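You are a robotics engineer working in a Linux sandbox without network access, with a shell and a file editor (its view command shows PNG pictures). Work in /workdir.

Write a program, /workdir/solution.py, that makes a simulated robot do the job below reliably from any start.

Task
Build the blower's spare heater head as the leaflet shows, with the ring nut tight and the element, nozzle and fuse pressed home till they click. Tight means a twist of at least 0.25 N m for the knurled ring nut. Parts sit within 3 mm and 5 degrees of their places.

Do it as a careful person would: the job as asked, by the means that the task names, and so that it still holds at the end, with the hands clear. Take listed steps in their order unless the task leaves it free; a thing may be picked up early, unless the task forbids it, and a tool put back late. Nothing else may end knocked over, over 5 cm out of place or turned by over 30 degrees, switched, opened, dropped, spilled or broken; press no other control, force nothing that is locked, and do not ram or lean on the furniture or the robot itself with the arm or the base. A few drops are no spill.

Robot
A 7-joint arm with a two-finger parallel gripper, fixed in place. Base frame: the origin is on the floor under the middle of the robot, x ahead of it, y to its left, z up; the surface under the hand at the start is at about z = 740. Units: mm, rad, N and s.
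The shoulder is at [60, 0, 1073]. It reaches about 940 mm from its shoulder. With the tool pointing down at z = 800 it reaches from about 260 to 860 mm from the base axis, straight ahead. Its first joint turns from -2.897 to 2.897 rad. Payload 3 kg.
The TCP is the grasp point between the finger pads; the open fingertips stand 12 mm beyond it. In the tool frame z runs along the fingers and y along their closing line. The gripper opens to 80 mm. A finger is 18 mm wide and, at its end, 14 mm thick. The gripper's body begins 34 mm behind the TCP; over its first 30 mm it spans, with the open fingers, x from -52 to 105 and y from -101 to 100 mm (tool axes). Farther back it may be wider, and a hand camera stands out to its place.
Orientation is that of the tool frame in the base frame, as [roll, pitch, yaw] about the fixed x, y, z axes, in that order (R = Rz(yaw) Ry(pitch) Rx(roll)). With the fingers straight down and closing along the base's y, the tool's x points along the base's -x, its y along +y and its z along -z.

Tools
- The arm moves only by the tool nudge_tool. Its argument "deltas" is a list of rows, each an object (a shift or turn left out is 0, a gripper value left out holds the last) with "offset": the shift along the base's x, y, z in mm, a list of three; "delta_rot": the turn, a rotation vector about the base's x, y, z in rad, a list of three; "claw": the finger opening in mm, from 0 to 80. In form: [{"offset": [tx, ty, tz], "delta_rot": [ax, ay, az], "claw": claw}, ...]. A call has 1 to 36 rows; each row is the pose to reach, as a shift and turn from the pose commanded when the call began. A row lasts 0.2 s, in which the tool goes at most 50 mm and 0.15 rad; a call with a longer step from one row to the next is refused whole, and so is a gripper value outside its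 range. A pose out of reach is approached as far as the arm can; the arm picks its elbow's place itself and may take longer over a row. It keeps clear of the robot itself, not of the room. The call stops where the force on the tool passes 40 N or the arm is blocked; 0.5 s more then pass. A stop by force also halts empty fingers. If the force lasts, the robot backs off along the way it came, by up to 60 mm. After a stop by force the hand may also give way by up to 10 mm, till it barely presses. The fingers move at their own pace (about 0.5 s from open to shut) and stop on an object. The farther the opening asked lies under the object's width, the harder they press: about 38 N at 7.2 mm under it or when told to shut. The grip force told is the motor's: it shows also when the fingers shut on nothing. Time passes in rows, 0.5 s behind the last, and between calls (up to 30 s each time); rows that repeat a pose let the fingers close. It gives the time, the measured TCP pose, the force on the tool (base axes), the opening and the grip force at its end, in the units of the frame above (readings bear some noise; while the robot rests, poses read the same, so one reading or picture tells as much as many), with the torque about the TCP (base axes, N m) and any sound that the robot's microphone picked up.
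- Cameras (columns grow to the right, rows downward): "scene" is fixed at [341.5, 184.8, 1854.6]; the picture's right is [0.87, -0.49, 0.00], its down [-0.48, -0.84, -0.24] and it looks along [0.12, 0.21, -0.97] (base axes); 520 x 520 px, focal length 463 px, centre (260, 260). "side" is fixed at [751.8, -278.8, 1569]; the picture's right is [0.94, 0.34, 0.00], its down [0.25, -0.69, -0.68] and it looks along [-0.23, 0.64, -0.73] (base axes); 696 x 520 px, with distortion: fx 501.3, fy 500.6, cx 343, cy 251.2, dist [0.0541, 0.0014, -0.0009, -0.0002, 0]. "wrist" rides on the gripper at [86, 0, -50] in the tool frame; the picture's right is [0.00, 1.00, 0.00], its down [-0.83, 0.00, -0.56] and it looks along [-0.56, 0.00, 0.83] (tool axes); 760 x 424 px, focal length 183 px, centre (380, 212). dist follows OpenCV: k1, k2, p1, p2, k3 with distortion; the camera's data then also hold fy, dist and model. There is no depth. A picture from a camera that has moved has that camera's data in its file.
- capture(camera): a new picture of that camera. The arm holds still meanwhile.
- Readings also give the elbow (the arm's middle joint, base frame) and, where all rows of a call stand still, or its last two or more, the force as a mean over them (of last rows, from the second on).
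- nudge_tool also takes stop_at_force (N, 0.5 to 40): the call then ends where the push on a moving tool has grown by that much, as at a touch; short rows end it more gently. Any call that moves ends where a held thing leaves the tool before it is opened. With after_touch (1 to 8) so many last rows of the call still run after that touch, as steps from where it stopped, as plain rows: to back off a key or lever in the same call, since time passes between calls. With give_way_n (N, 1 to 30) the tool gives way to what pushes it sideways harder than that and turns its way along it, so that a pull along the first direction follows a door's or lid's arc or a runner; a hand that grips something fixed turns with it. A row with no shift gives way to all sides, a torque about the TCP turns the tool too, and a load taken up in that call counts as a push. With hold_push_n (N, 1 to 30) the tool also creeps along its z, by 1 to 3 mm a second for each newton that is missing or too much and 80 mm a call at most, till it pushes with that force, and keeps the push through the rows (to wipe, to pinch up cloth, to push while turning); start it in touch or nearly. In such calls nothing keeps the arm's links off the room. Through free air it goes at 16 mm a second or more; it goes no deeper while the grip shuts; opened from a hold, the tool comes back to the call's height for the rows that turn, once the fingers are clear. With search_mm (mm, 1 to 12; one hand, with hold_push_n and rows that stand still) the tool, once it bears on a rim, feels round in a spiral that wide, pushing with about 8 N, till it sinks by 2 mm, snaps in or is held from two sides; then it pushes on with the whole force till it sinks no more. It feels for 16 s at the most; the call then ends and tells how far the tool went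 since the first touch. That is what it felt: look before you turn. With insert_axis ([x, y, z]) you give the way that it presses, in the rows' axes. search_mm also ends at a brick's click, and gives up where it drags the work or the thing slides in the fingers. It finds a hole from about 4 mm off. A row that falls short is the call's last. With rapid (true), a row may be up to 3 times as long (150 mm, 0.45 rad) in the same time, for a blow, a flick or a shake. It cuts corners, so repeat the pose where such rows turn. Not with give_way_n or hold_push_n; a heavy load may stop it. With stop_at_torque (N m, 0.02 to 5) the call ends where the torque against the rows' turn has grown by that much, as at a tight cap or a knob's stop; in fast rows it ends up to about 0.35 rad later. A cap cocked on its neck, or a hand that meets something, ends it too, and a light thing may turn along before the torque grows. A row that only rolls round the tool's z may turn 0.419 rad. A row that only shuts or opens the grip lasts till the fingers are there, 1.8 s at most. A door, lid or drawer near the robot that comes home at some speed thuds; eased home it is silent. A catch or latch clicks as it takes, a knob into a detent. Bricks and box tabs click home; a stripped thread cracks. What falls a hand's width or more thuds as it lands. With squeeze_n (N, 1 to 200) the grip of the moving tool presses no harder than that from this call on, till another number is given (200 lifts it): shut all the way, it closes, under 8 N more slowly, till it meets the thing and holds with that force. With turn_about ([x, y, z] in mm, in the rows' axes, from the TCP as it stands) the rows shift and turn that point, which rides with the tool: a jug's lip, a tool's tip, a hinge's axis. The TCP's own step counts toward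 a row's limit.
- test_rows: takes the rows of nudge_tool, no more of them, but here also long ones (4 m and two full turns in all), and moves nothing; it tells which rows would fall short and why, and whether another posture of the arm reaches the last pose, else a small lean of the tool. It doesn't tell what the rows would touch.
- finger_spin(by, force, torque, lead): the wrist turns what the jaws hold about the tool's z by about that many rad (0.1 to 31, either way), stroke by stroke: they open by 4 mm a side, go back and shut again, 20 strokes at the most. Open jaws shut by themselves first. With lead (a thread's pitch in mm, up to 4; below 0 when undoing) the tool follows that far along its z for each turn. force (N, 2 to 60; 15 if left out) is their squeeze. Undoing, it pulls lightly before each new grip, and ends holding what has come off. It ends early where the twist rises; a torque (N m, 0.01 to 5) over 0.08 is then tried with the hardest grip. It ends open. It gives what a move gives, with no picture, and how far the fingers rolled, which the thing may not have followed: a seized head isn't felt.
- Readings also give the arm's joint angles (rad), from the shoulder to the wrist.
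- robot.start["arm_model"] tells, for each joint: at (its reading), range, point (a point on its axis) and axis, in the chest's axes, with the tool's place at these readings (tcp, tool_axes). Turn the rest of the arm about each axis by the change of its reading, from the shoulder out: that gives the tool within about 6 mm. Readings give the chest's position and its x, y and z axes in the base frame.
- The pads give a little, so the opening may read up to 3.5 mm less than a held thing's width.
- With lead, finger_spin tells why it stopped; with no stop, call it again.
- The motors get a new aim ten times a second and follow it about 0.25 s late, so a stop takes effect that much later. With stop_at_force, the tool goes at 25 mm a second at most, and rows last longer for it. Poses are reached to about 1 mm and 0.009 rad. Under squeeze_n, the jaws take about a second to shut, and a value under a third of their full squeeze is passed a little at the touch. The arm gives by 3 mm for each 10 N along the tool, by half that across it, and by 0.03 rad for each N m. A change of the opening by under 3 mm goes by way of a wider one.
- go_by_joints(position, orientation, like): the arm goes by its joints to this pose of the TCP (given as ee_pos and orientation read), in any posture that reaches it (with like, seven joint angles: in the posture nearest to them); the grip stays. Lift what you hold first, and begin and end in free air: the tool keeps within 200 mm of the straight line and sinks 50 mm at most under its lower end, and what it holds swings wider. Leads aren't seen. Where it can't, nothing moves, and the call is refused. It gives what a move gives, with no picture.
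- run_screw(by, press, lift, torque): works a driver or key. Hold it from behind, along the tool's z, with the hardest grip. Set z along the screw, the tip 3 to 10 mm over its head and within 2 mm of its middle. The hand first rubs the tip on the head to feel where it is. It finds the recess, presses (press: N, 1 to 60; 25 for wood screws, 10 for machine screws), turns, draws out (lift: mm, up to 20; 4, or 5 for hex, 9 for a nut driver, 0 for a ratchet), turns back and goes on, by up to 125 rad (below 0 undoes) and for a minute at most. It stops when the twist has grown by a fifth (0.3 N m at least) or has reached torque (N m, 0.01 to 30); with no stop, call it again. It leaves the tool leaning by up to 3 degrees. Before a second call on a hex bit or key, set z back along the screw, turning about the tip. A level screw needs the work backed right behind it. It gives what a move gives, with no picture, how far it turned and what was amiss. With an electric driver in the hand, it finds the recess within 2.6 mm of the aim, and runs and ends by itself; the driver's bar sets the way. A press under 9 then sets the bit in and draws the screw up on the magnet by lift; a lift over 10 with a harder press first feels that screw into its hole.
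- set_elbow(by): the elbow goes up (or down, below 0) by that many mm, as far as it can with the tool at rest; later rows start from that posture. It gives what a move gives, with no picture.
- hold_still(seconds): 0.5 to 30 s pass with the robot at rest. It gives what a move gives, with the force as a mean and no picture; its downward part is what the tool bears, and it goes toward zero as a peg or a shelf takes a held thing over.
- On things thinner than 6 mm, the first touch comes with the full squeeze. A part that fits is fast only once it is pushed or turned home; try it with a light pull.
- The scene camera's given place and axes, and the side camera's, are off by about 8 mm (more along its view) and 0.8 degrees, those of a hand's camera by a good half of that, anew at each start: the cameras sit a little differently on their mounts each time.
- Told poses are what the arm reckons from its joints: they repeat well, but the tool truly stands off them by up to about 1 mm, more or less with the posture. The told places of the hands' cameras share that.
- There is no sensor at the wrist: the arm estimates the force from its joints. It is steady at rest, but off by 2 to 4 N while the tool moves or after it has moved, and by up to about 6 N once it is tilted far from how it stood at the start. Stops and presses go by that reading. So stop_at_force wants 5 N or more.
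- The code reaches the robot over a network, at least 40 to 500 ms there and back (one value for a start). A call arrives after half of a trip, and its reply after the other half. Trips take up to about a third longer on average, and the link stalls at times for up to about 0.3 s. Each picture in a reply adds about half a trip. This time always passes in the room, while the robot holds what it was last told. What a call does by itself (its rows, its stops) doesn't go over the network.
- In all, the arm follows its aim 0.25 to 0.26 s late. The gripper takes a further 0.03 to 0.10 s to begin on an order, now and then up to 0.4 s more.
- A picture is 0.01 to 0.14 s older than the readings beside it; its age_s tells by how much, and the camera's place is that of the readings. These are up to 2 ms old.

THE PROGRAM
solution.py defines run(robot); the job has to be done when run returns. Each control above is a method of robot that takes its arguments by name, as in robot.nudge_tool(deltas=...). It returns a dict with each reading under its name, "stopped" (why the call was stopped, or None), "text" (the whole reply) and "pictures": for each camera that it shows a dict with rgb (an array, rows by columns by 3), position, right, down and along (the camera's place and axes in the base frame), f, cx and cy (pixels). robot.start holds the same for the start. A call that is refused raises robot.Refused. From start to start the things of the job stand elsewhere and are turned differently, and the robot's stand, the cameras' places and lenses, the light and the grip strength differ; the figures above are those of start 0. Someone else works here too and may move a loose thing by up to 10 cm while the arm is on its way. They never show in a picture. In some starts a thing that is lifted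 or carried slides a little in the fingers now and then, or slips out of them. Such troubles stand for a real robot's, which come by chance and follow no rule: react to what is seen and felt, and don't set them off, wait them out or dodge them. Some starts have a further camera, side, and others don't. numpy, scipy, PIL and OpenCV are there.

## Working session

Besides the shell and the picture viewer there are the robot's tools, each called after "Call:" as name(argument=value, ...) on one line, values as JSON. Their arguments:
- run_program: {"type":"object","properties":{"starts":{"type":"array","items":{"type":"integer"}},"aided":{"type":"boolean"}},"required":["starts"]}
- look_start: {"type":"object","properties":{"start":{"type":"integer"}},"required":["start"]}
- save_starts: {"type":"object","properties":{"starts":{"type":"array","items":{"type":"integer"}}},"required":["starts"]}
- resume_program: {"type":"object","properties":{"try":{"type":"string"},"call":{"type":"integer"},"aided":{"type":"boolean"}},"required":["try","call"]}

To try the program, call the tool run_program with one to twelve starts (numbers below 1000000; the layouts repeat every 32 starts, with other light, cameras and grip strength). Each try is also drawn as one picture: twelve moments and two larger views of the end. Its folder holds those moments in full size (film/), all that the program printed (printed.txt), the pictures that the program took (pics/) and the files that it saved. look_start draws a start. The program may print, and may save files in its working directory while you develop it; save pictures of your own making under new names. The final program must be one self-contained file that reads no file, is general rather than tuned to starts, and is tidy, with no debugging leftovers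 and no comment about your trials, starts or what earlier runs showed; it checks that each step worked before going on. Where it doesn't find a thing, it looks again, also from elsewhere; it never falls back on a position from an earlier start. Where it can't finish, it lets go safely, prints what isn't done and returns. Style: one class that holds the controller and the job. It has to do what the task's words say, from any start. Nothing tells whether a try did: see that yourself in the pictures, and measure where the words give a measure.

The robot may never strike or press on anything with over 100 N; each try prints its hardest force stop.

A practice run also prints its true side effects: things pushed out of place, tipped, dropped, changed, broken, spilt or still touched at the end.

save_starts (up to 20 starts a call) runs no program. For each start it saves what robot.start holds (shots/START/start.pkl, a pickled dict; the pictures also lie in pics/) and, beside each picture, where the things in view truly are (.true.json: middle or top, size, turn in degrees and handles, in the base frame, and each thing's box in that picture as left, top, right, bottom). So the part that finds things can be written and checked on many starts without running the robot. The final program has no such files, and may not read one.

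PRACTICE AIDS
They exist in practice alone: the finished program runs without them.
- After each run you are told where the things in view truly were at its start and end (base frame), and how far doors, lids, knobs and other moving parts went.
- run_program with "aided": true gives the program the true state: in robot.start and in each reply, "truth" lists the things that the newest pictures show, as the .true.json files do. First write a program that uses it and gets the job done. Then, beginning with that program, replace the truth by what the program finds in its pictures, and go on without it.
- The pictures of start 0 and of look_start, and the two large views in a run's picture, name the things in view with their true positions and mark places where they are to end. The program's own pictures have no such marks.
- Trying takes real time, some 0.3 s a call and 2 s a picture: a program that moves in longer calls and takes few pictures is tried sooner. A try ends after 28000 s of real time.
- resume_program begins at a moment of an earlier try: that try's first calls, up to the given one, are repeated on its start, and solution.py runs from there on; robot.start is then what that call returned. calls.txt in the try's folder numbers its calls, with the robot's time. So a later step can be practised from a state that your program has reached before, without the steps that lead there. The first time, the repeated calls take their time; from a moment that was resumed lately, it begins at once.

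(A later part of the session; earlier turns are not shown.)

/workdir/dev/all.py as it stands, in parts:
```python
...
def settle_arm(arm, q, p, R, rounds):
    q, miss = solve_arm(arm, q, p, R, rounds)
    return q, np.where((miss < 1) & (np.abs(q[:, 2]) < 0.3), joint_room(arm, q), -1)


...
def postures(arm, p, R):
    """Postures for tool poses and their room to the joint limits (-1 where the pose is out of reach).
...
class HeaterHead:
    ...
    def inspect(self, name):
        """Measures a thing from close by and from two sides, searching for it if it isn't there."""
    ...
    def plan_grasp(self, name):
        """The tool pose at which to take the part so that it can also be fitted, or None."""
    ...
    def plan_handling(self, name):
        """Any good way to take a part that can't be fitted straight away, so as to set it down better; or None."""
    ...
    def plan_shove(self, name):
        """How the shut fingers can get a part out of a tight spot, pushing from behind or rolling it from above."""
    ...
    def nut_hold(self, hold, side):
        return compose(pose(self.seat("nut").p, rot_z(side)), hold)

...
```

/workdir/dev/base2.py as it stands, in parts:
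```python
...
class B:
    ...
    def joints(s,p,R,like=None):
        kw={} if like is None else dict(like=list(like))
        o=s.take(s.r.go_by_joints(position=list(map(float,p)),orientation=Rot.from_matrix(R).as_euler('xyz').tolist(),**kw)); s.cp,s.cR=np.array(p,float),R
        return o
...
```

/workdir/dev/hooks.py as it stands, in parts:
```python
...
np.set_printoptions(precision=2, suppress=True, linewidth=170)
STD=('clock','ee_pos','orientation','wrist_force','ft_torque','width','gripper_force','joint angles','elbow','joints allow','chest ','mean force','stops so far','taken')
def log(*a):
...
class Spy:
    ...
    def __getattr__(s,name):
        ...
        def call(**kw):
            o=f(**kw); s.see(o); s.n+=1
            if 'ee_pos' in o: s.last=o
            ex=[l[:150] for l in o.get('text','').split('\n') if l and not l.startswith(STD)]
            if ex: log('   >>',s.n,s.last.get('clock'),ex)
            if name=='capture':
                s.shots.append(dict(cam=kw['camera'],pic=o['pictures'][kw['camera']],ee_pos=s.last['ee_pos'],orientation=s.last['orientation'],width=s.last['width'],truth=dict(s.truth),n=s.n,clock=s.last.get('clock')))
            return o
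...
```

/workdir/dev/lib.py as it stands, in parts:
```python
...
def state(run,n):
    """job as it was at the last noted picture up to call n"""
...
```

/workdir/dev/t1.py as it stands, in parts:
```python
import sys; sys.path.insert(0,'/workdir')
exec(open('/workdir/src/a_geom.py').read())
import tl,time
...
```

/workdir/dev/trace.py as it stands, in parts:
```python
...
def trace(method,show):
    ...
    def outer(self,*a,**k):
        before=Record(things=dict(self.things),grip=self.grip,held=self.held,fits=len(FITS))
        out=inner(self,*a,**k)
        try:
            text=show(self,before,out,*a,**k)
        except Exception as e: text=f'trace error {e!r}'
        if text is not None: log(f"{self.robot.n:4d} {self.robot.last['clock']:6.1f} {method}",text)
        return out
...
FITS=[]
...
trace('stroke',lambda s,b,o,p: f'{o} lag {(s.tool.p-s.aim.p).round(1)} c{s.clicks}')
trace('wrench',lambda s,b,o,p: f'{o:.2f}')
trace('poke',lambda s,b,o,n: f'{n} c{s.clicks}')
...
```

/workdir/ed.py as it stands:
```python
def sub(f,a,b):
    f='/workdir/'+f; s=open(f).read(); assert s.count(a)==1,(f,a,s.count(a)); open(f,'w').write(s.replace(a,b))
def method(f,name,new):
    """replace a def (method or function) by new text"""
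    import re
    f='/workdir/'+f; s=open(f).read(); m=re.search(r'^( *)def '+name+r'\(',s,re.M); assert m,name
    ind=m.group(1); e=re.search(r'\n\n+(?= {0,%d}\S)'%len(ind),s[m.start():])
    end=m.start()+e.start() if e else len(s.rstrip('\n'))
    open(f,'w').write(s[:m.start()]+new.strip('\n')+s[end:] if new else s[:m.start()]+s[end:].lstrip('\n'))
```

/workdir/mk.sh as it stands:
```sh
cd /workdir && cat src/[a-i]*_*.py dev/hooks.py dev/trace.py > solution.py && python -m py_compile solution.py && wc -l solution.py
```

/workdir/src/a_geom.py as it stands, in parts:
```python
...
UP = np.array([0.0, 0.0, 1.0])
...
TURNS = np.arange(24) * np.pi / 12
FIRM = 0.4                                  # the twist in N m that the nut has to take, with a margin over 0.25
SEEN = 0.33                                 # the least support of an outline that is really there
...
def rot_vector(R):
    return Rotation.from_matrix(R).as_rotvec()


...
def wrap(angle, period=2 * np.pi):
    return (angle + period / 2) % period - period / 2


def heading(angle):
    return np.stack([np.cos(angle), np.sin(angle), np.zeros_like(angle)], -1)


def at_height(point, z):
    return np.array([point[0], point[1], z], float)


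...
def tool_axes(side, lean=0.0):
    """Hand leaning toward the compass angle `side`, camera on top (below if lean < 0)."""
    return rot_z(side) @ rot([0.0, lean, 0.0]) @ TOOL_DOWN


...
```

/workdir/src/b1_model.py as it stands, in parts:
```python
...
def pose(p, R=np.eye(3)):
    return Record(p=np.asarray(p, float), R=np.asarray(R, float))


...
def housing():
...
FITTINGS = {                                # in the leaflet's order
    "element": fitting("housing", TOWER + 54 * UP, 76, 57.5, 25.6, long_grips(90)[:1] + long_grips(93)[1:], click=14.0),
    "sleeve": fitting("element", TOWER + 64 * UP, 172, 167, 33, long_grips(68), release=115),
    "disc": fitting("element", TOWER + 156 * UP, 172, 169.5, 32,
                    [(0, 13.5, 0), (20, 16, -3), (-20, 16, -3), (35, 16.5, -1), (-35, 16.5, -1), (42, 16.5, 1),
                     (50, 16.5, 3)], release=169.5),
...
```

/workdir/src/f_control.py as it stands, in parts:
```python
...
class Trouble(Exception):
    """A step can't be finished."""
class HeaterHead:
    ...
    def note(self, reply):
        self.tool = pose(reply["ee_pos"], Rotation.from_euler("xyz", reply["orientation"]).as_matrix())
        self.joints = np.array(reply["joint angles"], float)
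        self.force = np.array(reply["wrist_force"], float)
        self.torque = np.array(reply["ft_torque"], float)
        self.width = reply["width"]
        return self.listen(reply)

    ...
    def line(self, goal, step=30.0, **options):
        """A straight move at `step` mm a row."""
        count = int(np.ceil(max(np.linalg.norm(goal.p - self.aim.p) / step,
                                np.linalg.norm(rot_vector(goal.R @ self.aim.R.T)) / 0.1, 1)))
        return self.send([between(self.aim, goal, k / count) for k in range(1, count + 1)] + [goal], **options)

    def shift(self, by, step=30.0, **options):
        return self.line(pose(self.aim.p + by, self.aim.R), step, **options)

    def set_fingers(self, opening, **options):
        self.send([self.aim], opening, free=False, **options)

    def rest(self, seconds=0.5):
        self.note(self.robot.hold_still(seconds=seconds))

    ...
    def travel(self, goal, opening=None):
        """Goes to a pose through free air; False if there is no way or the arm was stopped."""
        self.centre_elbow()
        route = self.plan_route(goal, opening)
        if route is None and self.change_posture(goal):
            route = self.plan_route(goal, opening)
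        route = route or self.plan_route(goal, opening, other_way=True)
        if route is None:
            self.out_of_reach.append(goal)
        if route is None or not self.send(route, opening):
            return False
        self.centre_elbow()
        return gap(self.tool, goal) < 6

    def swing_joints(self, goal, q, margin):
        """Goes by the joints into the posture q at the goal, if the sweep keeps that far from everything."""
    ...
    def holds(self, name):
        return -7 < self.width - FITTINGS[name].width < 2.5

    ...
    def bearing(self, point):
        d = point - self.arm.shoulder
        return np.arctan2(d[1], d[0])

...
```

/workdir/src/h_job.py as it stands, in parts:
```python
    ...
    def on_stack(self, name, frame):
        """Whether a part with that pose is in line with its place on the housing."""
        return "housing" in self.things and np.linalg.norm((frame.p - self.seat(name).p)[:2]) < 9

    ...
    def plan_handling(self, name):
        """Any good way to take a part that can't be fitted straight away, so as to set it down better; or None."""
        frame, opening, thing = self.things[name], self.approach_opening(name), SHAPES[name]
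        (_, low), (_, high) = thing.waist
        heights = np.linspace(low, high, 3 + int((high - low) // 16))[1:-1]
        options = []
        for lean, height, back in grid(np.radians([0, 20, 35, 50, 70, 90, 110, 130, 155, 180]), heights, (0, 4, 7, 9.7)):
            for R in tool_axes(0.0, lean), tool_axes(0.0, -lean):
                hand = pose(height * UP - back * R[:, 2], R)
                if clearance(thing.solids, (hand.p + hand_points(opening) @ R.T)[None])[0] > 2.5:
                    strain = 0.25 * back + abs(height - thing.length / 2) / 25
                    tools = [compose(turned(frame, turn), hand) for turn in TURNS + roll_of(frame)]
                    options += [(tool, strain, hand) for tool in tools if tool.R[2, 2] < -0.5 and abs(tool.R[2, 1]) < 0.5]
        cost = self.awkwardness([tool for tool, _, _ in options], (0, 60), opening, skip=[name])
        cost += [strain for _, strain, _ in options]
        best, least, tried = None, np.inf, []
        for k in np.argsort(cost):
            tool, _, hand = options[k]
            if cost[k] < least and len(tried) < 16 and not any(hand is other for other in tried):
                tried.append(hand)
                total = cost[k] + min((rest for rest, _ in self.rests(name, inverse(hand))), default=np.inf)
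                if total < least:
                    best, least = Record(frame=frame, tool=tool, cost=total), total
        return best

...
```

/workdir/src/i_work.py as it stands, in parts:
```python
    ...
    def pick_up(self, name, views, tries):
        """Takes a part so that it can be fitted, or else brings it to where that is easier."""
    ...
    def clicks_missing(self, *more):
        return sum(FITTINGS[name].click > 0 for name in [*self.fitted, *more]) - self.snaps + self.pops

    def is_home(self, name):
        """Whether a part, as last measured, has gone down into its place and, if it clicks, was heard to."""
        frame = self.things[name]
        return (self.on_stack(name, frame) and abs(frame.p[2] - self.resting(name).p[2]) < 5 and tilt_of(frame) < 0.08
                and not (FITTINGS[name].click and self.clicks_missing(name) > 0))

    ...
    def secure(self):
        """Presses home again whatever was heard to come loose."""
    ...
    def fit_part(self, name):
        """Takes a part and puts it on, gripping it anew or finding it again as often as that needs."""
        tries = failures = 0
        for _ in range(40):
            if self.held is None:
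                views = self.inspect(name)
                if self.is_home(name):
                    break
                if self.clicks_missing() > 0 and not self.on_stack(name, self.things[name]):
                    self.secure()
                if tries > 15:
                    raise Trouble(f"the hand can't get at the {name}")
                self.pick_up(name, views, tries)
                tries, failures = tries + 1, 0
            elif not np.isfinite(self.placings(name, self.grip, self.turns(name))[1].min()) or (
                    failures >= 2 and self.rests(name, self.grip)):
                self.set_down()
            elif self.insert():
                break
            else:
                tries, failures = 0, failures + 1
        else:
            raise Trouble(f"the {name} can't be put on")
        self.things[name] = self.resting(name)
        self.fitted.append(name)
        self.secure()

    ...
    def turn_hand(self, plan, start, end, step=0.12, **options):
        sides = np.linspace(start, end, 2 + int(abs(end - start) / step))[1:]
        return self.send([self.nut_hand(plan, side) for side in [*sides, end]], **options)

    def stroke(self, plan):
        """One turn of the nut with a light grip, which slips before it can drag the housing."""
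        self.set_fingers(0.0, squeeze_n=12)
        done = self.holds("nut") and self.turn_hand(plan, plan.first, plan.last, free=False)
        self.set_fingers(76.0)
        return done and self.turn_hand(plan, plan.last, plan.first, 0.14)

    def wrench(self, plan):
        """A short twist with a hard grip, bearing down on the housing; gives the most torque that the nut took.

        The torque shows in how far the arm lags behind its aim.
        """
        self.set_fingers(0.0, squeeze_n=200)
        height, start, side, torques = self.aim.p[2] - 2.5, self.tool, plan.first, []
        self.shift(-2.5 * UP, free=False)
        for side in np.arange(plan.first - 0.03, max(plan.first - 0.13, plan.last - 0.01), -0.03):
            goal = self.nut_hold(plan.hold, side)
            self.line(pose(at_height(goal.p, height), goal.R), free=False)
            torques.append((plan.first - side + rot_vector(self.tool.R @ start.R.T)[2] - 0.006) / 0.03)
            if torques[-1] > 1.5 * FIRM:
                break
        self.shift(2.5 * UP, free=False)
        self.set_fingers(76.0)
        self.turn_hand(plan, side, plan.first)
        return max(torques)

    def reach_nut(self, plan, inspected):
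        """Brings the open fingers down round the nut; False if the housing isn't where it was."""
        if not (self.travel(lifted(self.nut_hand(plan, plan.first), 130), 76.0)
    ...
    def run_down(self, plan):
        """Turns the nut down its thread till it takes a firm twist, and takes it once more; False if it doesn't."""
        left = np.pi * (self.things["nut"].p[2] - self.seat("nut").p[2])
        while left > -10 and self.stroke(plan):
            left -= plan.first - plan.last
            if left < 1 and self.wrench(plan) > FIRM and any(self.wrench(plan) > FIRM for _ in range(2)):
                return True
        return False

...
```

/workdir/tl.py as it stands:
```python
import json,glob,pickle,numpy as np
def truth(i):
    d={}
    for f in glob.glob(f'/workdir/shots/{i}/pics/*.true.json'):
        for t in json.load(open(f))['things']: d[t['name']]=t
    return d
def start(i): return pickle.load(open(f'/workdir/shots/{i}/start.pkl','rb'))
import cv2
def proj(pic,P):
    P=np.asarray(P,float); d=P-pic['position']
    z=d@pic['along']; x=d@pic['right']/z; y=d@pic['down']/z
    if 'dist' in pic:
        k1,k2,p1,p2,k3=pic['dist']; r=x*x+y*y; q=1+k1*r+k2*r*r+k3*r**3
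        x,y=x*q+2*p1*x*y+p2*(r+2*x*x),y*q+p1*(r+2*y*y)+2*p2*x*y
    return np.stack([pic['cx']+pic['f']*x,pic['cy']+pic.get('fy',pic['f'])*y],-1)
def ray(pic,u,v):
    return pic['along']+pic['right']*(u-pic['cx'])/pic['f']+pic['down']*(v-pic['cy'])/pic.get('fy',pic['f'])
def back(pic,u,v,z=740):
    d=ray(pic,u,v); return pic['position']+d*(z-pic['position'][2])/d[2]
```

```bash
cd /workdir && python - <<'EOF'
from ed import *
method('src/i_work.py','wrench','''    def wrench(self, plan):
        """A twist with the hardest grip, bearing down on the housing; True if the nut stands firm against it.

        The torque shows in how far the arm lags behind its aim. A weak grip is levered open by the knurls instead.
        """
        self.set_fingers(0.0, squeeze_n=200)
        height, start, torques, widths = self.aim.p[2] - 2.5, self.tool, [0.0, 0.0], []
        self.shift(-2.5 * UP, free=False)
        for side in np.arange(plan.first - 0.04, max(plan.first - 0.7, plan.last - 0.01), -0.04):
            goal = self.nut_hold(plan.hold, side)
            self.line(pose(at_height(goal.p, height), goal.R), free=False)
            torques.append((plan.first - side + rot_vector(self.tool.R @ start.R.T)[2] - 0.006) / 0.03)
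            widths.append(self.width)
            firm = self.holds("nut") and (np.mean(torques[-3:]) > FIRM or self.width > min(widths) + 1.1)
            if firm:
                break
        self.shift(2.5 * UP, free=False)
        self.set_fingers(76.0)
        self.turn_hand(plan, side, plan.first)
        return firm
''')
method('src/i_work.py','stroke','''    def stroke(self, plan):
        """One turn of the nut with a light grip, which slips before it can drag the housing."""
        self.raise_elbow()
        self.set_fingers(0.0, squeeze_n=12)
        done = self.holds("nut") and self.turn_hand(plan, plan.first, plan.last, free=False)
        self.set_fingers(76.0)
        return done and self.turn_hand(plan, plan.last, plan.first, 0.14)
''')
sub('src/i_work.py','''if left < 1 and self.wrench(plan) > FIRM and any(self.wrench(plan) > FIRM for _ in range(2)):''','''if left < 1 and self.wrench(plan) and self.wrench(plan):''')
sub('src/a_geom.py','FIRM = 0.4 ','FIRM = 0.35')
method('src/f_control.py','centre_elbow','''    def raise_elbow(self):
        """Lifts an elbow that has drifted aside, with the tool at rest."""
        for _ in range(2):
            if abs(np.sin(self.joints[2])) > 0.22:
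                self.note(self.robot.set_elbow(by=200))
                self.doubt += 0.1

    def centre_elbow(self):
        """Brings the elbow back into the upright plane, for which all moves are planned; the tool may stray meanwhile."""
        q = self.joints.copy()
        if abs(q[2]) > 0.22:
            if abs(q[2]) > np.pi / 2:
                q[:3] = wrap(q[0] + np.pi), -q[1], wrap(q[2] + np.pi)
            q, slack = settle_arm(self.arm, q[None], self.aim.p[None], self.aim.R[None], 24)
            if slack[0] > 0.03:
                self.swing_joints(self.aim, q[0], 12)
            self.raise_elbow()
''')
sub('dev/trace.py',"trace('wrench',lambda s,b,o,p: f'{o:.2f}')","trace('wrench',lambda s,b,o,p: f'{o} '+' '.join(f'{w:.1f}' for w in s.robot.widths[-21:])+f' N{s.robot.grip_n:.0f}')\ntrace('raise_elbow',lambda s,b,o: None if s.robot.n==b.n else f'{b.q[2]:.2f} -> q{s.joints}')")
sub('dev/trace.py',"held=self.held,fits=len(FITS))","held=self.held,fits=len(FITS),n=self.robot.n,q=self.joints)\n        if method=='wrench': self.robot.widths=[]")
sub('dev/hooks.py',"s.n=0;","s.n=0; s.widths=[]; s.grip_n=0;")
sub('dev/hooks.py',"if 'ee_pos' in o: s.last=o","if 'ee_pos' in o: s.last=o; s.widths.append(o['width']); s.grip_n=max(s.grip_n,o['gripper_force'])")
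sub('dev/hooks.py',"'stops so far',","'stops so far','hardest press',")
EOF
grep -n "FIRM" src/*.py; ./lg 037_start125 'search|take \w+ False|insert \w+ False|set_down|loss|poke|FAILED|None$|shove|handling|confirm False|inspect nozzle|take nozzle' | grep -v 'measure_grip\|heard: snap\|height_of' | cut -c1-170 | tail -50
```

```text
src/a_geom.py:22:FIRM = 0.35                                 # the twist in N m that the nut has to take, with a margin over 0.25
src/i_work.py:322:            firm = self.holds("nut") and (np.mean(torques[-3:]) > FIRM or self.width > min(widths) + 1.1)
 210 362.7 insert nut False c1
 353 651.7 search nozzle [923.2 233.3 765.6] y-1.5 t0.0
 360 665.7 inspect nozzle [922.8 233.5 766.5] y-1.5 t0.0 sup 0.57
 360 665.7 plan_grasp nozzle None
 360 665.7 plan_shove nozzle None
 370 698.7 search nozzle [924.3 233.6 763.5] y-0.0 t0.0
 377 712.2 inspect nozzle [922.7 233.2 766.4] y-0.0 t0.0 sup 0.59
 377 712.2 plan_grasp nozzle None
 377 712.2 plan_shove nozzle None
 387 746.2 search nozzle [924.3 233.7 764.] y-0.0 t0.0
 394 759.6 inspect nozzle [922.8 233.5 766.4] y-1.5 t0.0 sup 0.60
 394 759.6 plan_grasp nozzle None
 394 759.6 plan_shove nozzle None
 404 794.2 search nozzle [923.9 233.9 763.6] y-0.0 t0.0
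 410 806.3 inspect nozzle [922.9 233.5 766.] y-0.0 t0.0 sup 0.57
 410 806.3 plan_shove nozzle None
 410 806.3 plan_grasp nozzle None
 410 806.3 plan_shove nozzle None
 421 850.6 search nozzle [923.9 234. 763.9] y-0.0 t0.0
 427 861.7 inspect nozzle [922.8 233.2 766.2] y-0.0 t0.0 sup 0.57
 427 861.7 plan_grasp nozzle None
 427 861.7 plan_shove nozzle None
 436 887.2 search nozzle [924.1 233.8 763.8] y-0.0 t0.0
 442 898.3 inspect nozzle [923. 233.6 765.8] y-0.0 t0.0 sup 0.58
 442 898.3 plan_grasp nozzle None
 442 898.3 plan_shove nozzle None
 453 926.4 search nozzle [924.4 233.6 764.] y-0.0 t0.0
 459 937.6 inspect nozzle [922.9 233.2 766.5] y1.5 t0.0 sup 0.58
 459 937.6 plan_grasp nozzle None
 459 937.6 plan_handling nozzle [-9.7 -0. 17.84] ax50.00 c8.9
 469 958.8 take nozzle True c8.9 w45.9 q[0.16 1.33 0.12 0.95 -0.38 0. -2.91]
 477 976.0 set_down nozzle [475.9 302.6 766.6] y-89.9 t0.1
 485 988.8 inspect nozzle [476.1 302.5 765.9] y-89.9 t0.0 sup 0.53
 485 988.8 plan_shove nozzle (True array([482. 301. 804.]) array([0. 0. -1.]) array([-0.97 0.26 0.]))
 501 1019.5 search nozzle [471.3 304.4 764.1] y0.0 t0.0
 508 1032.9 inspect nozzle [472. 304. 766.] y0.0 t0.0 sup 0.54
 517 1047.8 take nozzle True c0.0 w44.9 q[0.44 0.36 0.18 2.35 -0.14 0.44 -0.83]
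```

```bash
cd /workdir && sh mk.sh && cat dev/lib.py | head -60 && cat > dev/t54.py <<'EOF'
exec(open('/workdir/dev/lib.py').read())
job=state('037_start125',360)
if isinstance(job,tuple): job=job[0]
p0=job.things['nozzle'].p; b=job.bearing(p0); print(p0,b,np.linalg.norm((p0-job.arm.shoulder)[:2]))
for r in (860,895,920):
  print('r',r)
  for lean in (-45,-35,-28,-20,20,28,35,42,50,58):
    sides=b+np.radians(np.arange(-180,180,10)); R=np.array([tool_axes(s,np.radians(lean)) for s in sides])
    p=np.tile(at_height(job.arm.shoulder,761)+r*heading(b),(len(R),1))
    q,sl=postures(job.arm,p,R)
    print(f'{lean:4d}',''.join('.' if s<0 else '-' if s<0.04 else str(min(9,int(s*20))) for s in sl))
print(job.arm.range)
EOF
python dev/t54.py
```

```text
2158 solution.py
import sys,glob,pickle,time; sys.path.insert(0,'/workdir')
exec(compile(''.join(open(f).read() for f in sorted(glob.glob('/workdir/src/[a-i]*_*.py'))),'/workdir/dev/all.py','exec'))
open('/workdir/dev/all.py','w').write(''.join(open(f).read() for f in sorted(glob.glob('/workdir/src/[a-i]*_*.py'))))
import tl
np.set_printoptions(precision=2,suppress=True,linewidth=170)
SHORT={'heater housing':'housing','mica sleeve':'sleeve','diffuser disc':'disc','ribbed guard':'guard','heating element':'element','knurled ring nut':'nut','copper nozzle':'nozzle','thermal fuse':'fuse','heater leaflet':'leaflet','element board':'eboard','guard board':'gboard'}
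def short(T): return {SHORT.get(k,k):v for k,v in T.items()}
class Stub:
    def __init__(s,start): s.start=start
def shot_view(job,s):
    v=make_view(s['pic']); v.tool=pose(s['ee_pos'],Rotation.from_euler('xyz',s['orientation']).as_matrix())
    v.free=hand_mask(v,job.mount,s['width']); mount_camera([v],job.mount); v.tone=table_tone(v,job.table_points(20.)); v.rgb=s['pic']['rgb']; v.truth=short(s.get('truth',{})); v.n=s.get('n')
    return v
def load(run,n=None):
    d=pickle.load(open(glob.glob(f'/workdir/runs/{run}')[0]+'/shots.pkl','rb'))
    job=HeaterHead(Stub(d['start'])); job.first_look()
    V=[shot_view(job,s) for s in d['shots'][:n] if s['cam']=='wrist']
    return job,V,d
def sheet(ims,cols,name='a'):
    h=max(i.shape[0] for i in ims); w=max(i.shape[1] for i in ims)
    ims=[np.pad(i,((0,h-i.shape[0]),(0,w-i.shape[1]),(0,0))) for i in ims]; ims+=[ims[0]*0]*(-len(ims)%cols)
    cv2.imwrite(f'/workdir/v/{name}.png',np.vstack([np.hstack(ims[r:r+cols]) for r in range(0,len(ims),cols)])[:,:,::-1])
def survey_set(i):
    """calibrated survey views of layout i, with truth"""
    import os
    f=f'/workdir/dev/cache_{i}.pkl'
    run=f'018_start{i}' if i<12 else f'019_start{i}'
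    job,V,d=load(run)
    if os.path.exists(f): job.mount=pose(*pickle.load(open(f,'rb'))); mount_camera(V,job.mount)
    else:
        job.mount=calibrate(V,job.mount,job.table_points(1.5)); pickle.dump((job.mount.p,job.mount.R),open(f,'wb'))
    T=short(tl.truth(i)); T.update(short(d['truth']))
    return job,V,T
def crop(v,c,half,size=130,img=None):
    u=project(v,np.array(c,float)); s=half*v.K[0,0]/max((c-v.o)@v.A[:,2],1)
    M=np.array([[size/2/s,0,size/2-u[0]*size/2/s],[0,size/2/s,size/2-u[1]*size/2/s]])
    return cv2.warpAffine(v.rgb if img is None else img,M,(size,size),flags=cv2.INTER_CUBIC),M
def nearest(V,c,n):
    ok=[v for v in V if sample(v.free,project(v,np.array(c,float))[None])[0]>.9]
    return sorted(ok,key=lambda v:np.linalg.norm(v.o-c))[:n]
LONG={'element board':'eboard','guard board':'gboard'}
def centre(name,f):
    if name=='leaflet': return f.p+f.R@[94,0,133]
    if 'board' in name: return f.p+[0,0,17 if name[0]=='e' else 15]
    if name=='housing': return f.p+[0,0,38]
    return f.p+f.R[:,2]*SHAPES[name].length/2
def error(name,f,T):
    t=T.get(LONG.get(name,name))
    if t is None: return np.zeros(3),0.
    e=centre(name,f)-t['centre']
    if hasattr(SHAPES[name],'length'): return e,np.degrees(tilt_of(f))-t['tilt']
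    return e,np.degrees(wrap(yaw_of(f)-np.radians(t['yaw']+90*(name=='leaflet'))))
def overlay(v,name,f,half,size=260,solids=()):
    im,M=crop(v,centre(name,f),half,size); im=np.clip(im*(110/max(np.median(im),30)),0,255).astype(np.uint8)
    P,_=outline(SHAPES[name],f,v,solids)
    for u in project(v,P)@M[:,:2].T+M[:,2]: cv2.circle(im,tuple(int(k*8) for k in u),6,(255,0,255),-1,cv2.LINE_AA,3)
    return im
def old(job,run):
    out=[]
    for s in pickle.load(open(f'/workdir/runs/{run}_start1/shots.pkl','rb'))['shots']:
[922.84 233.46 740.52] 0.2641865315969558 894.058068261486
r 860
 -45 ..............567777765.............
 -35 ..............257888752.............
 -28 ...............2456542..............
 -20 ....................................
  20 ....................................
  28 63...............................245
  35 81..2...........................2578
  42 8.144...........................4678
  50 756651.........................15676
  58 536651.........................15663
r 895
 -45 ....................................
 -35 ....................................
 -28 ....................................
 -20 ....................................
  20 ....................................
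  28 ....................................
  35 ....................................
  42 ....................................
  50 ....................................
  58 ....................................
r 920
 -45 ....................................
 -35 ....................................
 -28 ....................................
 -20 ....................................
  20 ....................................
  28 ....................................
  35 ....................................
  42 ....................................
  50 ....................................
  58 ....................................
[[-2.86  2.86]
 [-1.73  1.73]
 [-2.86  2.86]
 [ 0.1   3.04]
 [-2.86  2.86]
 [-0.58  3.12]
 [-3.65  2.08]]
```

```bash
cd /workdir && cat > dev/t54.py <<'EOF'
exec(open('/workdir/dev/lib.py').read())
job=state('037_start125',360)
if isinstance(job,tuple): job=job[0]
p0=job.things['nozzle'].p; b=job.bearing(p0)
rs=np.arange(860,910,2.0)
for lean,ds in ((-45,180),(-35,180),(35,165),(42,165),(50,165),(50,180),(50,150),(50,210),(58,165),(58,210)):
    R=np.array([tool_axes(b+np.radians(ds if lean>0 else 0),np.radians(lean))]*len(rs))
    p=at_height(job.arm.shoulder,764)+rs[:,None]*heading(b)
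    q,sl=postures(job.arm,p,R)
    q2,sl2=settle_arm(job.arm,q,p,R,30)
    f=lambda sl:''.join('.' if s<0 else '-' if s<0.04 else str(min(9,int(s*20))) for s in sl)
    print(f'{lean:4d} {ds}',f(sl),f(sl2),q[max(0,(sl>0.04).sum()-1)])
for name in ('nozzle','fuse','disc','nut','sleeve','guard'):
    out=[]
    for r in (850,870,880,890,900,910,930):
        t=copy.copy(job); t.things=dict(job.things); t.things.pop('nozzle'); t.fitted=[]
        for n in FITTINGS: t.things.pop(n,None)
        t.things[name]=pose(at_height(job.arm.shoulder,740)+r*heading(b))
        out.append('G' if t.plan_grasp(name) else 'H' if t.plan_handling(name) else 'S' if t.plan_shove(name) else '.')
    print(name,out)
EOF
python dev/t54.py
```

```text
 -45 180 8777766665544321......... 8777766665544321......... [ 0.26  1.56 -0.    0.61  0.    0.19 -0.  ]
 -35 180 887766554321-............ 887766554321-............ [ 0.26  1.49 -0.    0.64  0.    0.4  -0.  ]
  35 165 77665544321.............. 77665544321.............. [ 0.28  1.49 -0.03  0.62 -0.31  0.46 -2.62]
  42 165 88777665543321........... 87776655443221........... [ 0.28  1.52 -0.05  0.62 -0.45  0.33 -2.47]
  50 165 667666554433211.......... 66655544433211-.......... [ 0.28  1.55 -0.13  0.6  -0.68  0.2  -2.19]
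  50 180 7776666555544321......... 7776666555544321......... [ 0.26  1.58 -0.    0.62 -0.    0.07 -3.14]
  50 150 766555443221-............ 666554433211............. [ 0.3   1.5  -0.07  0.61 -0.99  0.44 -1.77]
  50 210 666554433211............. 666554433211............. [ 0.26  1.51 -0.02  0.6   1.09  0.47  1.75]
  58 165 55443332211-............. 55443332211-............. [ 0.2   1.52  0.01  0.61 -1.5   0.18 -1.54]
  58 210 666554443221-............ 666554443221-............ [ 0.26  1.5  -0.01  0.63  1.43  0.46  1.44]
nozzle ['G', 'G', 'G', '.', '.', '.', '.']
fuse ['G', 'G', 'G', 'G', 'H', '.', '.']
disc ['G', 'G', 'G', '.', '.', '.', '.']
nut ['G', 'G', 'G', 'G', '.', '.', '.']
sleeve ['G', 'G', 'G', 'G', 'G', 'H', '.']
guard ['G', 'G', 'G', 'G', 'G', 'G', '.']
```

```bash
cd /workdir && python - <<'EOF'
from ed import *
sub('src/h_job.py',"heights = np.linspace(low, high, 3 + int((high - low) // 16))[1:-1]","heights = np.linspace(low, high, 3 + int((high - low) // 16))[1:]")
sub('src/h_job.py',"np.radians([0, 20, 35, 50, 70, 90, 110, 130, 155, 180])","np.radians([0, 20, 35, 43, 50, 70, 90, 110, 130, 155, 180])")
sub('src/i_work.py','''        tries = failures = 0
        for _ in range(40):
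            if self.held is None:
                views = self.inspect(name)
                if self.is_home(name):
                    break
                if self.clicks_missing() > 0 and not self.on_stack(name, self.things[name]):
                    self.secure()
                if tries > 15:
                    raise Trouble(f"the hand can't get at the {name}")
                self.pick_up(name, views, tries)
                tries, failures = tries + 1, 0
''','''        spots, failures = [], 0
        for _ in range(40):
            if self.held is None:
                views = self.inspect(name)
                if self.is_home(name):
                    break
                if self.clicks_missing() > 0 and not self.on_stack(name, self.things[name]):
                    self.secure()
                tries = sum(np.linalg.norm(spot - self.things[name].p) < 15 for spot in spots)
                if tries > 11:
                    raise Trouble(f"the hand can't get at the {name}")
                spots, failures = spots + [self.things[name].p], 0
                self.pick_up(name, views, tries)
''')
sub('src/i_work.py',"tries, failures = 0, failures + 1","spots, failures = [], failures + 1")
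EOF
time python dev/t54.py | tail -6; grep -c "search housing" runs/03[1-7]*/log.txt | grep -v ":0"; for r in runs/03[3-7]*; do grep -H " search " $r/log.txt | awk '{print $1,$2,$5}' | tr '\n' ' '; done | sed 's/runs\///g; s/\/log.txt://g'
```

```text
nozzle ['G', 'G', 'G', 'H', '.', '.', '.']
fuse ['G', 'G', 'G', 'G', 'H', '.', '.']
disc ['G', 'G', 'G', 'H', '.', '.', '.']
nut ['G', 'G', 'G', 'G', '.', '.', '.']
sleeve ['G', 'G', 'G', 'G', 'G', 'H', '.']
guard ['G', 'G', 'G', 'G', 'G', 'G', '.']
runs/031_start55/log.txt:4
runs/037_start126/log.txt:2
033_start65 119 disc 033_start66 164 guard 033_start68 237 nut 033_start69 92 nozzle 033_start72 255 nut 034_start85 191 nut 035_start110 118 disc 035_start110 219 nut 035_start118 203 nut 035_start118 354 nozzle 037_start121 129 disc 037_start125 353 nozzle 037_start125 370 nozzle 037_start125 387 nozzle 037_start125 404 nozzle 037_start125 421 nozzle 037_start125 436 nozzle 037_start125 453 nozzle 037_start125 501 nozzle 037_start126 53 housing 037_start126 70 housing 
real	4m24.887s
user	4m14.592s
sys	0m6.225s
```

```bash
cd /workdir && ./lg 037_start126 'housing|slide|>>' 30 100 | cut -c1-170; sh mk.sh
```

```text
 34 96.6 slide_housing [540.7 396.16 740.49] got housing [546.5 394.2 778.2] y37.5 t0.3
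 53 134.9 search housing [556.7 405.9 778.] y7.6 t0.0
 70 168.5 search housing [591.8 350.6 778.1] y11.4 t0.0
 77 183.0 inspect housing [592. 350.5 777.9] y11.2 t0.0 sup 0.59
 97 225.1 confirm True housing [592. 350.2 777.9] y11.2 t0.0 d[0. -0.29 0.01] sup 0.61/210
2159 solution.py
```

Call:
run_program(starts=[127,121,111,85,38,120,125,114,116,122])

```text
start 127: the program ran to its end; ended at 810 s after 483 calls; force stops 0; side effects: none; picture: runs/043_start127/film.png
truly, at the start (base frame, mm): heater housing middle [633.0, 463.0, 778.0], turned -142.0 degrees; mica sleeve middle [480.0, 678.0, 785.0], turned 99.0 degrees; diffuser disc middle [327.0, 343.0, 746.0], turned 138.0 degrees; ribbed guard middle [557.0, 350.0, 800.0], turned -43.0 degrees; heating element middle [320.0, 635.0, 810.0], turned -27.0 degrees; knurled ring nut middle [551.0, 216.0, 750.0], turned -62.0 degrees; copper nozzle middle [689.0, 303.0, 766.0], turned 50.0 degrees; thermal fuse middle [497.0, 319.0, 760.0], turned 14.0 degrees
truly, at the end (base frame, mm): heater housing middle [633.0, 464.0, 778.0], turned -142.0 degrees; mica sleeve middle [639.0, 480.0, 849.0], turned 93.0 degrees; diffuser disc middle [638.0, 481.0, 902.0], turned 133.0 degrees; ribbed guard middle [639.0, 481.0, 876.0], turned -51.0 degrees; heating element middle [639.0, 481.0, 853.0], turned 38.0 degrees; knurled ring nut middle [639.0, 481.0, 814.0], turned -39.0 degrees; copper nozzle middle [639.0, 481.0, 947.0], turned 59.0 degrees; thermal fuse middle [590.0, 443.0, 791.0], turned 82.0 degrees; element board middle [254.0, 618.0, 757.0], turned -27.0 degrees; guard board middle [808.0, 106.0, 755.0], turned -47.0 degrees; heater leaflet middle [544.0, 839.0, 873.0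], turned -46.0 degrees
The heater head is built.
810 s

start 121: the program ran to its end; ended at 822 s after 468 calls; force stops 0; side effects: none; picture: runs/043_start121/film.png
truly, at the start (base frame, mm): heater housing middle [648.0, 544.0, 778.0], turned 170.0 degrees; mica sleeve middle [484.0, 589.0, 785.0], turned -159.0 degrees; diffuser disc middle [190.0, 778.0, 746.0], turned 88.0 degrees; ribbed guard middle [497.0, 307.0, 800.0], turned -98.0 degrees; heating element middle [362.0, 628.0, 810.0], turned -67.0 degrees; knurled ring nut middle [464.0, 207.0, 750.0], turned -18.0 degrees; copper nozzle middle [867.0, 243.0, 766.0], turned -34.0 degrees; thermal fuse middle [389.0, 529.0, 760.0], turned 114.0 degrees; guard board middle [742.0, 174.0, 755.0], turned -45.0 degrees
truly, at the end (base frame, mm): heater housing middle [648.0, 544.0, 778.0], turned 170.0 degrees; mica sleeve middle [664.0, 551.0, 849.0], turned -93.0 degrees; diffuser disc middle [664.0, 551.0, 902.0], turned 48.0 degrees; ribbed guard middle [665.0, 551.0, 876.0], turned -18.0 degrees; heating element middle [664.0, 551.0, 853.0], turned -10.0 degrees; knurled ring nut middle [664.0, 551.0, 814.0], turned 51.0 degrees; copper nozzle middle [665.0, 551.0, 947.0], turned -29.0 degrees; thermal fuse middle [603.0, 562.0, 791.0], turned 120.0 degrees; element board middle [300.0, 656.0, 757.0], turned -67.0 degrees; guard board middle [742.0, 174.0, 755.0], turned -45.0 degrees; heater leaflet middle [512.0, 877.0, 873.0], turned -45.0 degrees
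The heater head is built.
821 s

start 111: the program ran to its end; ended at 750 s after 402 calls; force stops 0; side effects: none; picture: runs/043_start111/film.png
truly, at the start (base frame, mm): heater housing middle [538.0, -66.0, 778.0], turned 104.0 degrees; mica sleeve middle [574.0, 188.0, 785.0], turned 42.0 degrees; diffuser disc middle [555.0, 95.0, 746.0], turned -131.0 degrees; ribbed guard middle [718.0, -22.0, 800.0], turned 0.0 degrees; heating element middle [609.0, 306.0, 810.0], turned -90.0 degrees; knurled ring nut middle [497.0, -333.0, 757.0], turned -69.0 degrees; copper nozzle middle [588.0, -376.0, 775.0], turned -103.0 degrees; thermal fuse middle [790.0, -301.0, 760.0], turned 137.0 degrees; guard board middle [598.0, -352.0, 755.0], turned -90.0 degrees
truly, at the end (base frame, mm): heater housing middle [538.0, -66.0, 778.0], turned 103.0 degrees; mica sleeve middle [552.0, -79.0, 849.0], turned 41.0 degrees; diffuser disc middle [551.0, -78.0, 902.0], turned -132.0 degrees; ribbed guard middle [552.0, -78.0, 876.0], turned -1.0 degrees; heating element middle [552.0, -79.0, 853.0], turned -76.0 degrees; knurled ring nut middle [552.0, -79.0, 814.0], turned -85.0 degrees; copper nozzle middle [552.0, -78.0, 947.0], turned -106.0 degrees; thermal fuse middle [537.0, -18.0, 791.0], turned 135.0 degrees; guard board middle [598.0, -352.0, 755.0], turned -90.0 degrees
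The heater head is built.
750 s

start 85: the program ran to its end; ended at 901 s after 454 calls; force stops 0; side effects: none; picture: runs/043_start85/film.png
truly, at the start (base frame, mm): heater housing middle [524.0, -48.0, 778.0], turned -159.0 degrees; mica sleeve middle [555.0, 85.0, 785.0], turned 100.0 degrees; diffuser disc middle [742.0, -64.0, 746.0], turned -110.0 degrees; ribbed guard middle [766.0, -332.0, 800.0], turned -146.0 degrees; heating element middle [616.0, 222.0, 810.0], turned -77.0 degrees; knurled ring nut middle [698.0, -435.0, 757.0], turned -177.0 degrees; copper nozzle middle [779.0, -180.0, 766.0], turned -130.0 degrees; thermal fuse middle [585.0, -364.0, 769.0], turned 10.0 degrees; guard board middle [598.0, -452.0, 755.0], turned -90.0 degrees
truly, at the end (base frame, mm): heater housing middle [524.0, -47.0, 778.0], turned -159.0 degrees; mica sleeve middle [534.0, -32.0, 849.0], turned 90.0 degrees; diffuser disc middle [535.0, -33.0, 902.0], turned -104.0 degrees; ribbed guard middle [534.0, -32.0, 876.0], turned -140.0 degrees; heating element middle [535.0, -33.0, 853.0], turned -159.0 degrees; knurled ring nut middle [535.0, -33.0, 814.0], turned 175.0 degrees; copper nozzle middle [534.0, -32.0, 947.0], turned -121.0 degrees; thermal fuse middle [477.0, -55.0, 791.0], turned 136.0 degrees; element board middle [561.0, 260.0, 757.0], turned -77.0 degrees
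The heater head is built.
900 s

start 38: the program ran to its end; ended at 430 s after 240 calls; force stops 0; side effects: none; picture: runs/043_start38/film.png
truly, at the start (base frame, mm): heater housing middle [604.0, 127.0, 778.0], turned -154.0 degrees; mica sleeve middle [569.0, 361.0, 785.0], turned 40.0 degrees; diffuser disc middle [528.0, 278.0, 746.0], turned -109.0 degrees; ribbed guard middle [791.0, 61.0, 800.0], turned -137.0 degrees; heating element middle [675.0, 451.0, 810.0], turned -99.0 degrees; knurled ring nut middle [605.0, -183.0, 759.0], turned -111.0 degrees; copper nozzle middle [803.0, -195.0, 766.0], turned -134.0 degrees; thermal fuse middle [684.0, 11.0, 760.0], turned -106.0 degrees; element board middle [638.0, 507.0, 757.0], turned -99.0 degrees
truly, at the end (base frame, mm): heater housing middle [604.0, 127.0, 778.0], turned -154.0 degrees; mica sleeve middle [613.0, 143.0, 849.0], turned 42.0 degrees; diffuser disc middle [614.0, 143.0, 903.0], turned -111.0 degrees; ribbed guard middle [605.0, 63.0, 795.0], turned 145.0 degrees; heating element middle [613.0, 143.0, 854.0], turned -154.0 degrees; knurled ring nut middle [605.0, -183.0, 759.0], turned -111.0 degrees; copper nozzle middle [803.0, -195.0, 766.0], turned -134.0 degrees; thermal fuse middle [684.0, 11.0, 760.0], turned -106.0 degrees; guard board middle [598.0, -152.0, 755.0], turned -90.0 degrees
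Stopped because the guard can't be found. Not done: guard, nut, nozzle, fuse, tightening, last check.
430 s

start 120: the program ran to its end; ended at 837 s after 437 calls; force stops 0; side effects: none; picture: runs/043_start120/film.png
truly, at the start (base frame, mm): heater housing middle [643.0, 451.0, 778.0], turned -111.0 degrees; mica sleeve middle [495.0, 495.0, 785.0], turned -2.0 degrees; diffuser disc middle [434.0, 691.0, 754.0], turned 19.0 degrees; ribbed guard middle [936.0, 230.0, 809.0], turned 141.0 degrees; heating element middle [383.0, 710.0, 810.0], turned -23.0 degrees; knurled ring nut middle [852.0, 145.0, 759.0], turned 2.0 degrees; copper nozzle middle [680.0, 284.0, 766.0], turned 106.0 degrees; thermal fuse middle [880.0, 296.0, 769.0], turned 137.0 degrees
truly, at the end (base frame, mm): heater housing middle [642.0, 452.0, 778.0], turned -113.0 degrees; mica sleeve middle [639.0, 470.0, 849.0], turned -9.0 degrees; diffuser disc middle [639.0, 469.0, 902.0], turned 11.0 degrees; ribbed guard middle [639.0, 470.0, 876.0], turned 178.0 degrees; heating element middle [639.0, 469.0, 853.0], turned -112.0 degrees; knurled ring nut middle [639.0, 469.0, 814.0], turned -24.0 degrees; copper nozzle middle [639.0, 469.0, 947.0], turned 115.0 degrees; thermal fuse middle [615.0, 412.0, 791.0], turned 139.0 degrees; heel seat middle [465.0, 559.0, 538.0], turned -39.0 degrees; guard board middle [867.0, 190.0, 755.0], turned -44.0 degrees; element board middle [319.0, 688.0, 757.0], turned -23.0 degrees
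The heater head is built.
837 s

start 125: the program ran to its end; ended at 765 s after 424 calls; force stops 0; side effects: none; picture: runs/043_start125/film.png
truly, at the start (base frame, mm): heater housing middle [519.0, 514.0, 778.0], turned 142.0 degrees; mica sleeve middle [371.0, 710.0, 785.0], turned 100.0 degrees; diffuser disc middle [271.0, 321.0, 746.0], turned 113.0 degrees; ribbed guard middle [687.0, 500.0, 800.0], turned -144.0 degrees; heating element middle [239.0, 641.0, 810.0], turned -31.0 degrees; knurled ring nut middle [478.0, 236.0, 750.0], turned 119.0 degrees; copper nozzle middle [862.0, 189.0, 771.0], turned -171.0 degrees; thermal fuse middle [644.0, 33.0, 760.0], turned 120.0 degrees; element board middle [172.0, 629.0, 757.0], turned -31.0 degrees
truly, at the end (base frame, mm): heater housing middle [519.0, 514.0, 778.0], turned 142.0 degrees; mica sleeve middle [537.0, 512.0, 849.0], turned 91.0 degrees; diffuser disc middle [537.0, 512.0, 902.0], turned 117.0 degrees; ribbed guard middle [538.0, 512.0, 876.0], turned -152.0 degrees; heating element middle [537.0, 512.0, 853.0], turned -38.0 degrees; knurled ring nut middle [537.0, 512.0, 814.0], turned 142.0 degrees; copper nozzle middle [537.0, 512.0, 948.0], turned -179.0 degrees; thermal fuse middle [488.0, 551.0, 791.0], turned -173.0 degrees; heater leaflet middle [525.0, 824.0, 873.0], turned -50.0 degrees; element board middle [172.0, 629.0, 757.0], turned -31.0 degrees; guard board middle [728.0, 212.0, 755.0], turned -53.0 degrees
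The heater head is built.
765 s

start 114: the program ran to its end; ended at 926 s after 476 calls; force stops 0; side effects: none; picture: runs/043_start114/film.png
truly, at the start (base frame, mm): heater housing middle [592.0, 481.0, 778.0], turned -46.0 degrees; mica sleeve middle [212.0, 832.0, 757.0], turned -126.0 degrees; diffuser disc middle [507.0, 642.0, 746.0], turned 37.0 degrees; ribbed guard middle [775.0, 137.0, 809.0], turned 31.0 degrees; heating element middle [368.0, 688.0, 810.0], turned -38.0 degrees; knurled ring nut middle [553.0, 316.0, 750.0], turned -18.0 degrees; copper nozzle middle [636.0, 195.0, 771.0], turned -164.0 degrees; thermal fuse middle [702.0, 166.0, 769.0], turned -118.0 degrees; element board middle [301.0, 683.0, 757.0], turned -38.0 degrees
truly, at the end (base frame, mm): heater housing middle [592.0, 481.0, 778.0], turned -46.0 degrees; mica sleeve middle [574.0, 484.0, 849.0], turned -86.0 degrees; diffuser disc middle [574.0, 484.0, 902.0], turned 35.0 degrees; ribbed guard middle [575.0, 484.0, 876.0], turned 30.0 degrees; heating element middle [574.0, 484.0, 853.0], turned -45.0 degrees; knurled ring nut middle [574.0, 484.0, 814.0], turned -36.0 degrees; copper nozzle middle [575.0, 484.0, 947.0], turned -146.0 degrees; thermal fuse middle [618.0, 440.0, 791.0], turned -121.0 degrees; guard board middle [778.0, 209.0, 755.0], turned -45.0 degrees; element board middle [301.0, 683.0, 757.0], turned -38.0 degrees
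The heater head is built.
926 s

start 116: the program ran to its end; ended at 816 s after 394 calls; force stops 0; side effects: none; picture: runs/043_start116/film.png
truly, at the start (base frame, mm): heater housing middle [629.0, 42.0, 778.0], turned 85.0 degrees; mica sleeve middle [720.0, 341.0, 757.0], turned -109.0 degrees; diffuser disc middle [736.0, 242.0, 746.0], turned -64.0 degrees; ribbed guard middle [532.0, -219.0, 800.0], turned 20.0 degrees; heating element middle [595.0, 340.0, 810.0], turned -73.0 degrees; knurled ring nut middle [659.0, -103.0, 750.0], turned -44.0 degrees; copper nozzle middle [545.0, -413.0, 775.0], turned 119.0 degrees; thermal fuse middle [576.0, -113.0, 760.0], turned -97.0 degrees
truly, at the end (base frame, mm): heater housing middle [629.0, 41.0, 778.0], turned 84.0 degrees; mica sleeve middle [638.0, 26.0, 849.0], turned -81.0 degrees; diffuser disc middle [638.0, 26.0, 902.0], turned -56.0 degrees; ribbed guard middle [638.0, 26.0, 876.0], turned 28.0 degrees; heating element middle [638.0, 26.0, 853.0], turned -95.0 degrees; knurled ring nut middle [638.0, 26.0, 814.0], turned -53.0 degrees; copper nozzle middle [639.0, 26.0, 947.0], turned 114.0 degrees; thermal fuse middle [644.0, 87.0, 791.0], turned -58.0 degrees; element board middle [538.0, 375.0, 757.0], turned -73.0 degrees; guard board middle [640.0, -382.0, 755.0], turned -100.0 degrees
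The heater head is built.
816 s

start 122: the program ran to its end; ended at 753 s after 409 calls; force stops 0; side effects: none; picture: runs/043_start122/film.png
truly, at the start (base frame, mm): heater housing middle [695.0, 96.0, 778.0], turned -88.0 degrees; mica sleeve middle [633.0, 179.0, 768.0], turned -171.0 degrees; diffuser disc middle [493.0, 141.0, 746.0], turned -20.0 degrees; ribbed guard middle [737.0, -421.0, 800.0], turned -78.0 degrees; heating element middle [687.0, 281.0, 810.0], turned -97.0 degrees; knurled ring nut middle [533.0, -246.0, 758.0], turned -168.0 degrees; copper nozzle middle [492.0, -370.0, 771.0], turned -65.0 degrees; thermal fuse middle [644.0, -48.0, 760.0], turned -59.0 degrees; guard board middle [598.0, -352.0, 755.0], turned -90.0 degrees
truly, at the end (base frame, mm): heater housing middle [694.0, 97.0, 778.0], turned -88.0 degrees; mica sleeve middle [684.0, 111.0, 849.0], turned 94.0 degrees; diffuser disc middle [683.0, 112.0, 902.0], turned -18.0 degrees; ribbed guard middle [683.0, 111.0, 876.0], turned -76.0 degrees; heating element middle [684.0, 111.0, 853.0], turned -87.0 degrees; knurled ring nut middle [684.0, 111.0, 814.0], turned 175.0 degrees; copper nozzle middle [683.0, 111.0, 947.0], turned -60.0 degrees; thermal fuse middle [686.0, 49.0, 791.0], turned -72.0 degrees; element board middle [648.0, 336.0, 757.0], turned -97.0 degrees; heater leaflet middle [877.0, 283.0, 873.0], turned -90.0 degrees; guard board middle [598.0, -352.0, 755.0], turned -90.0 degrees
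The heater head is built.
753 s
```

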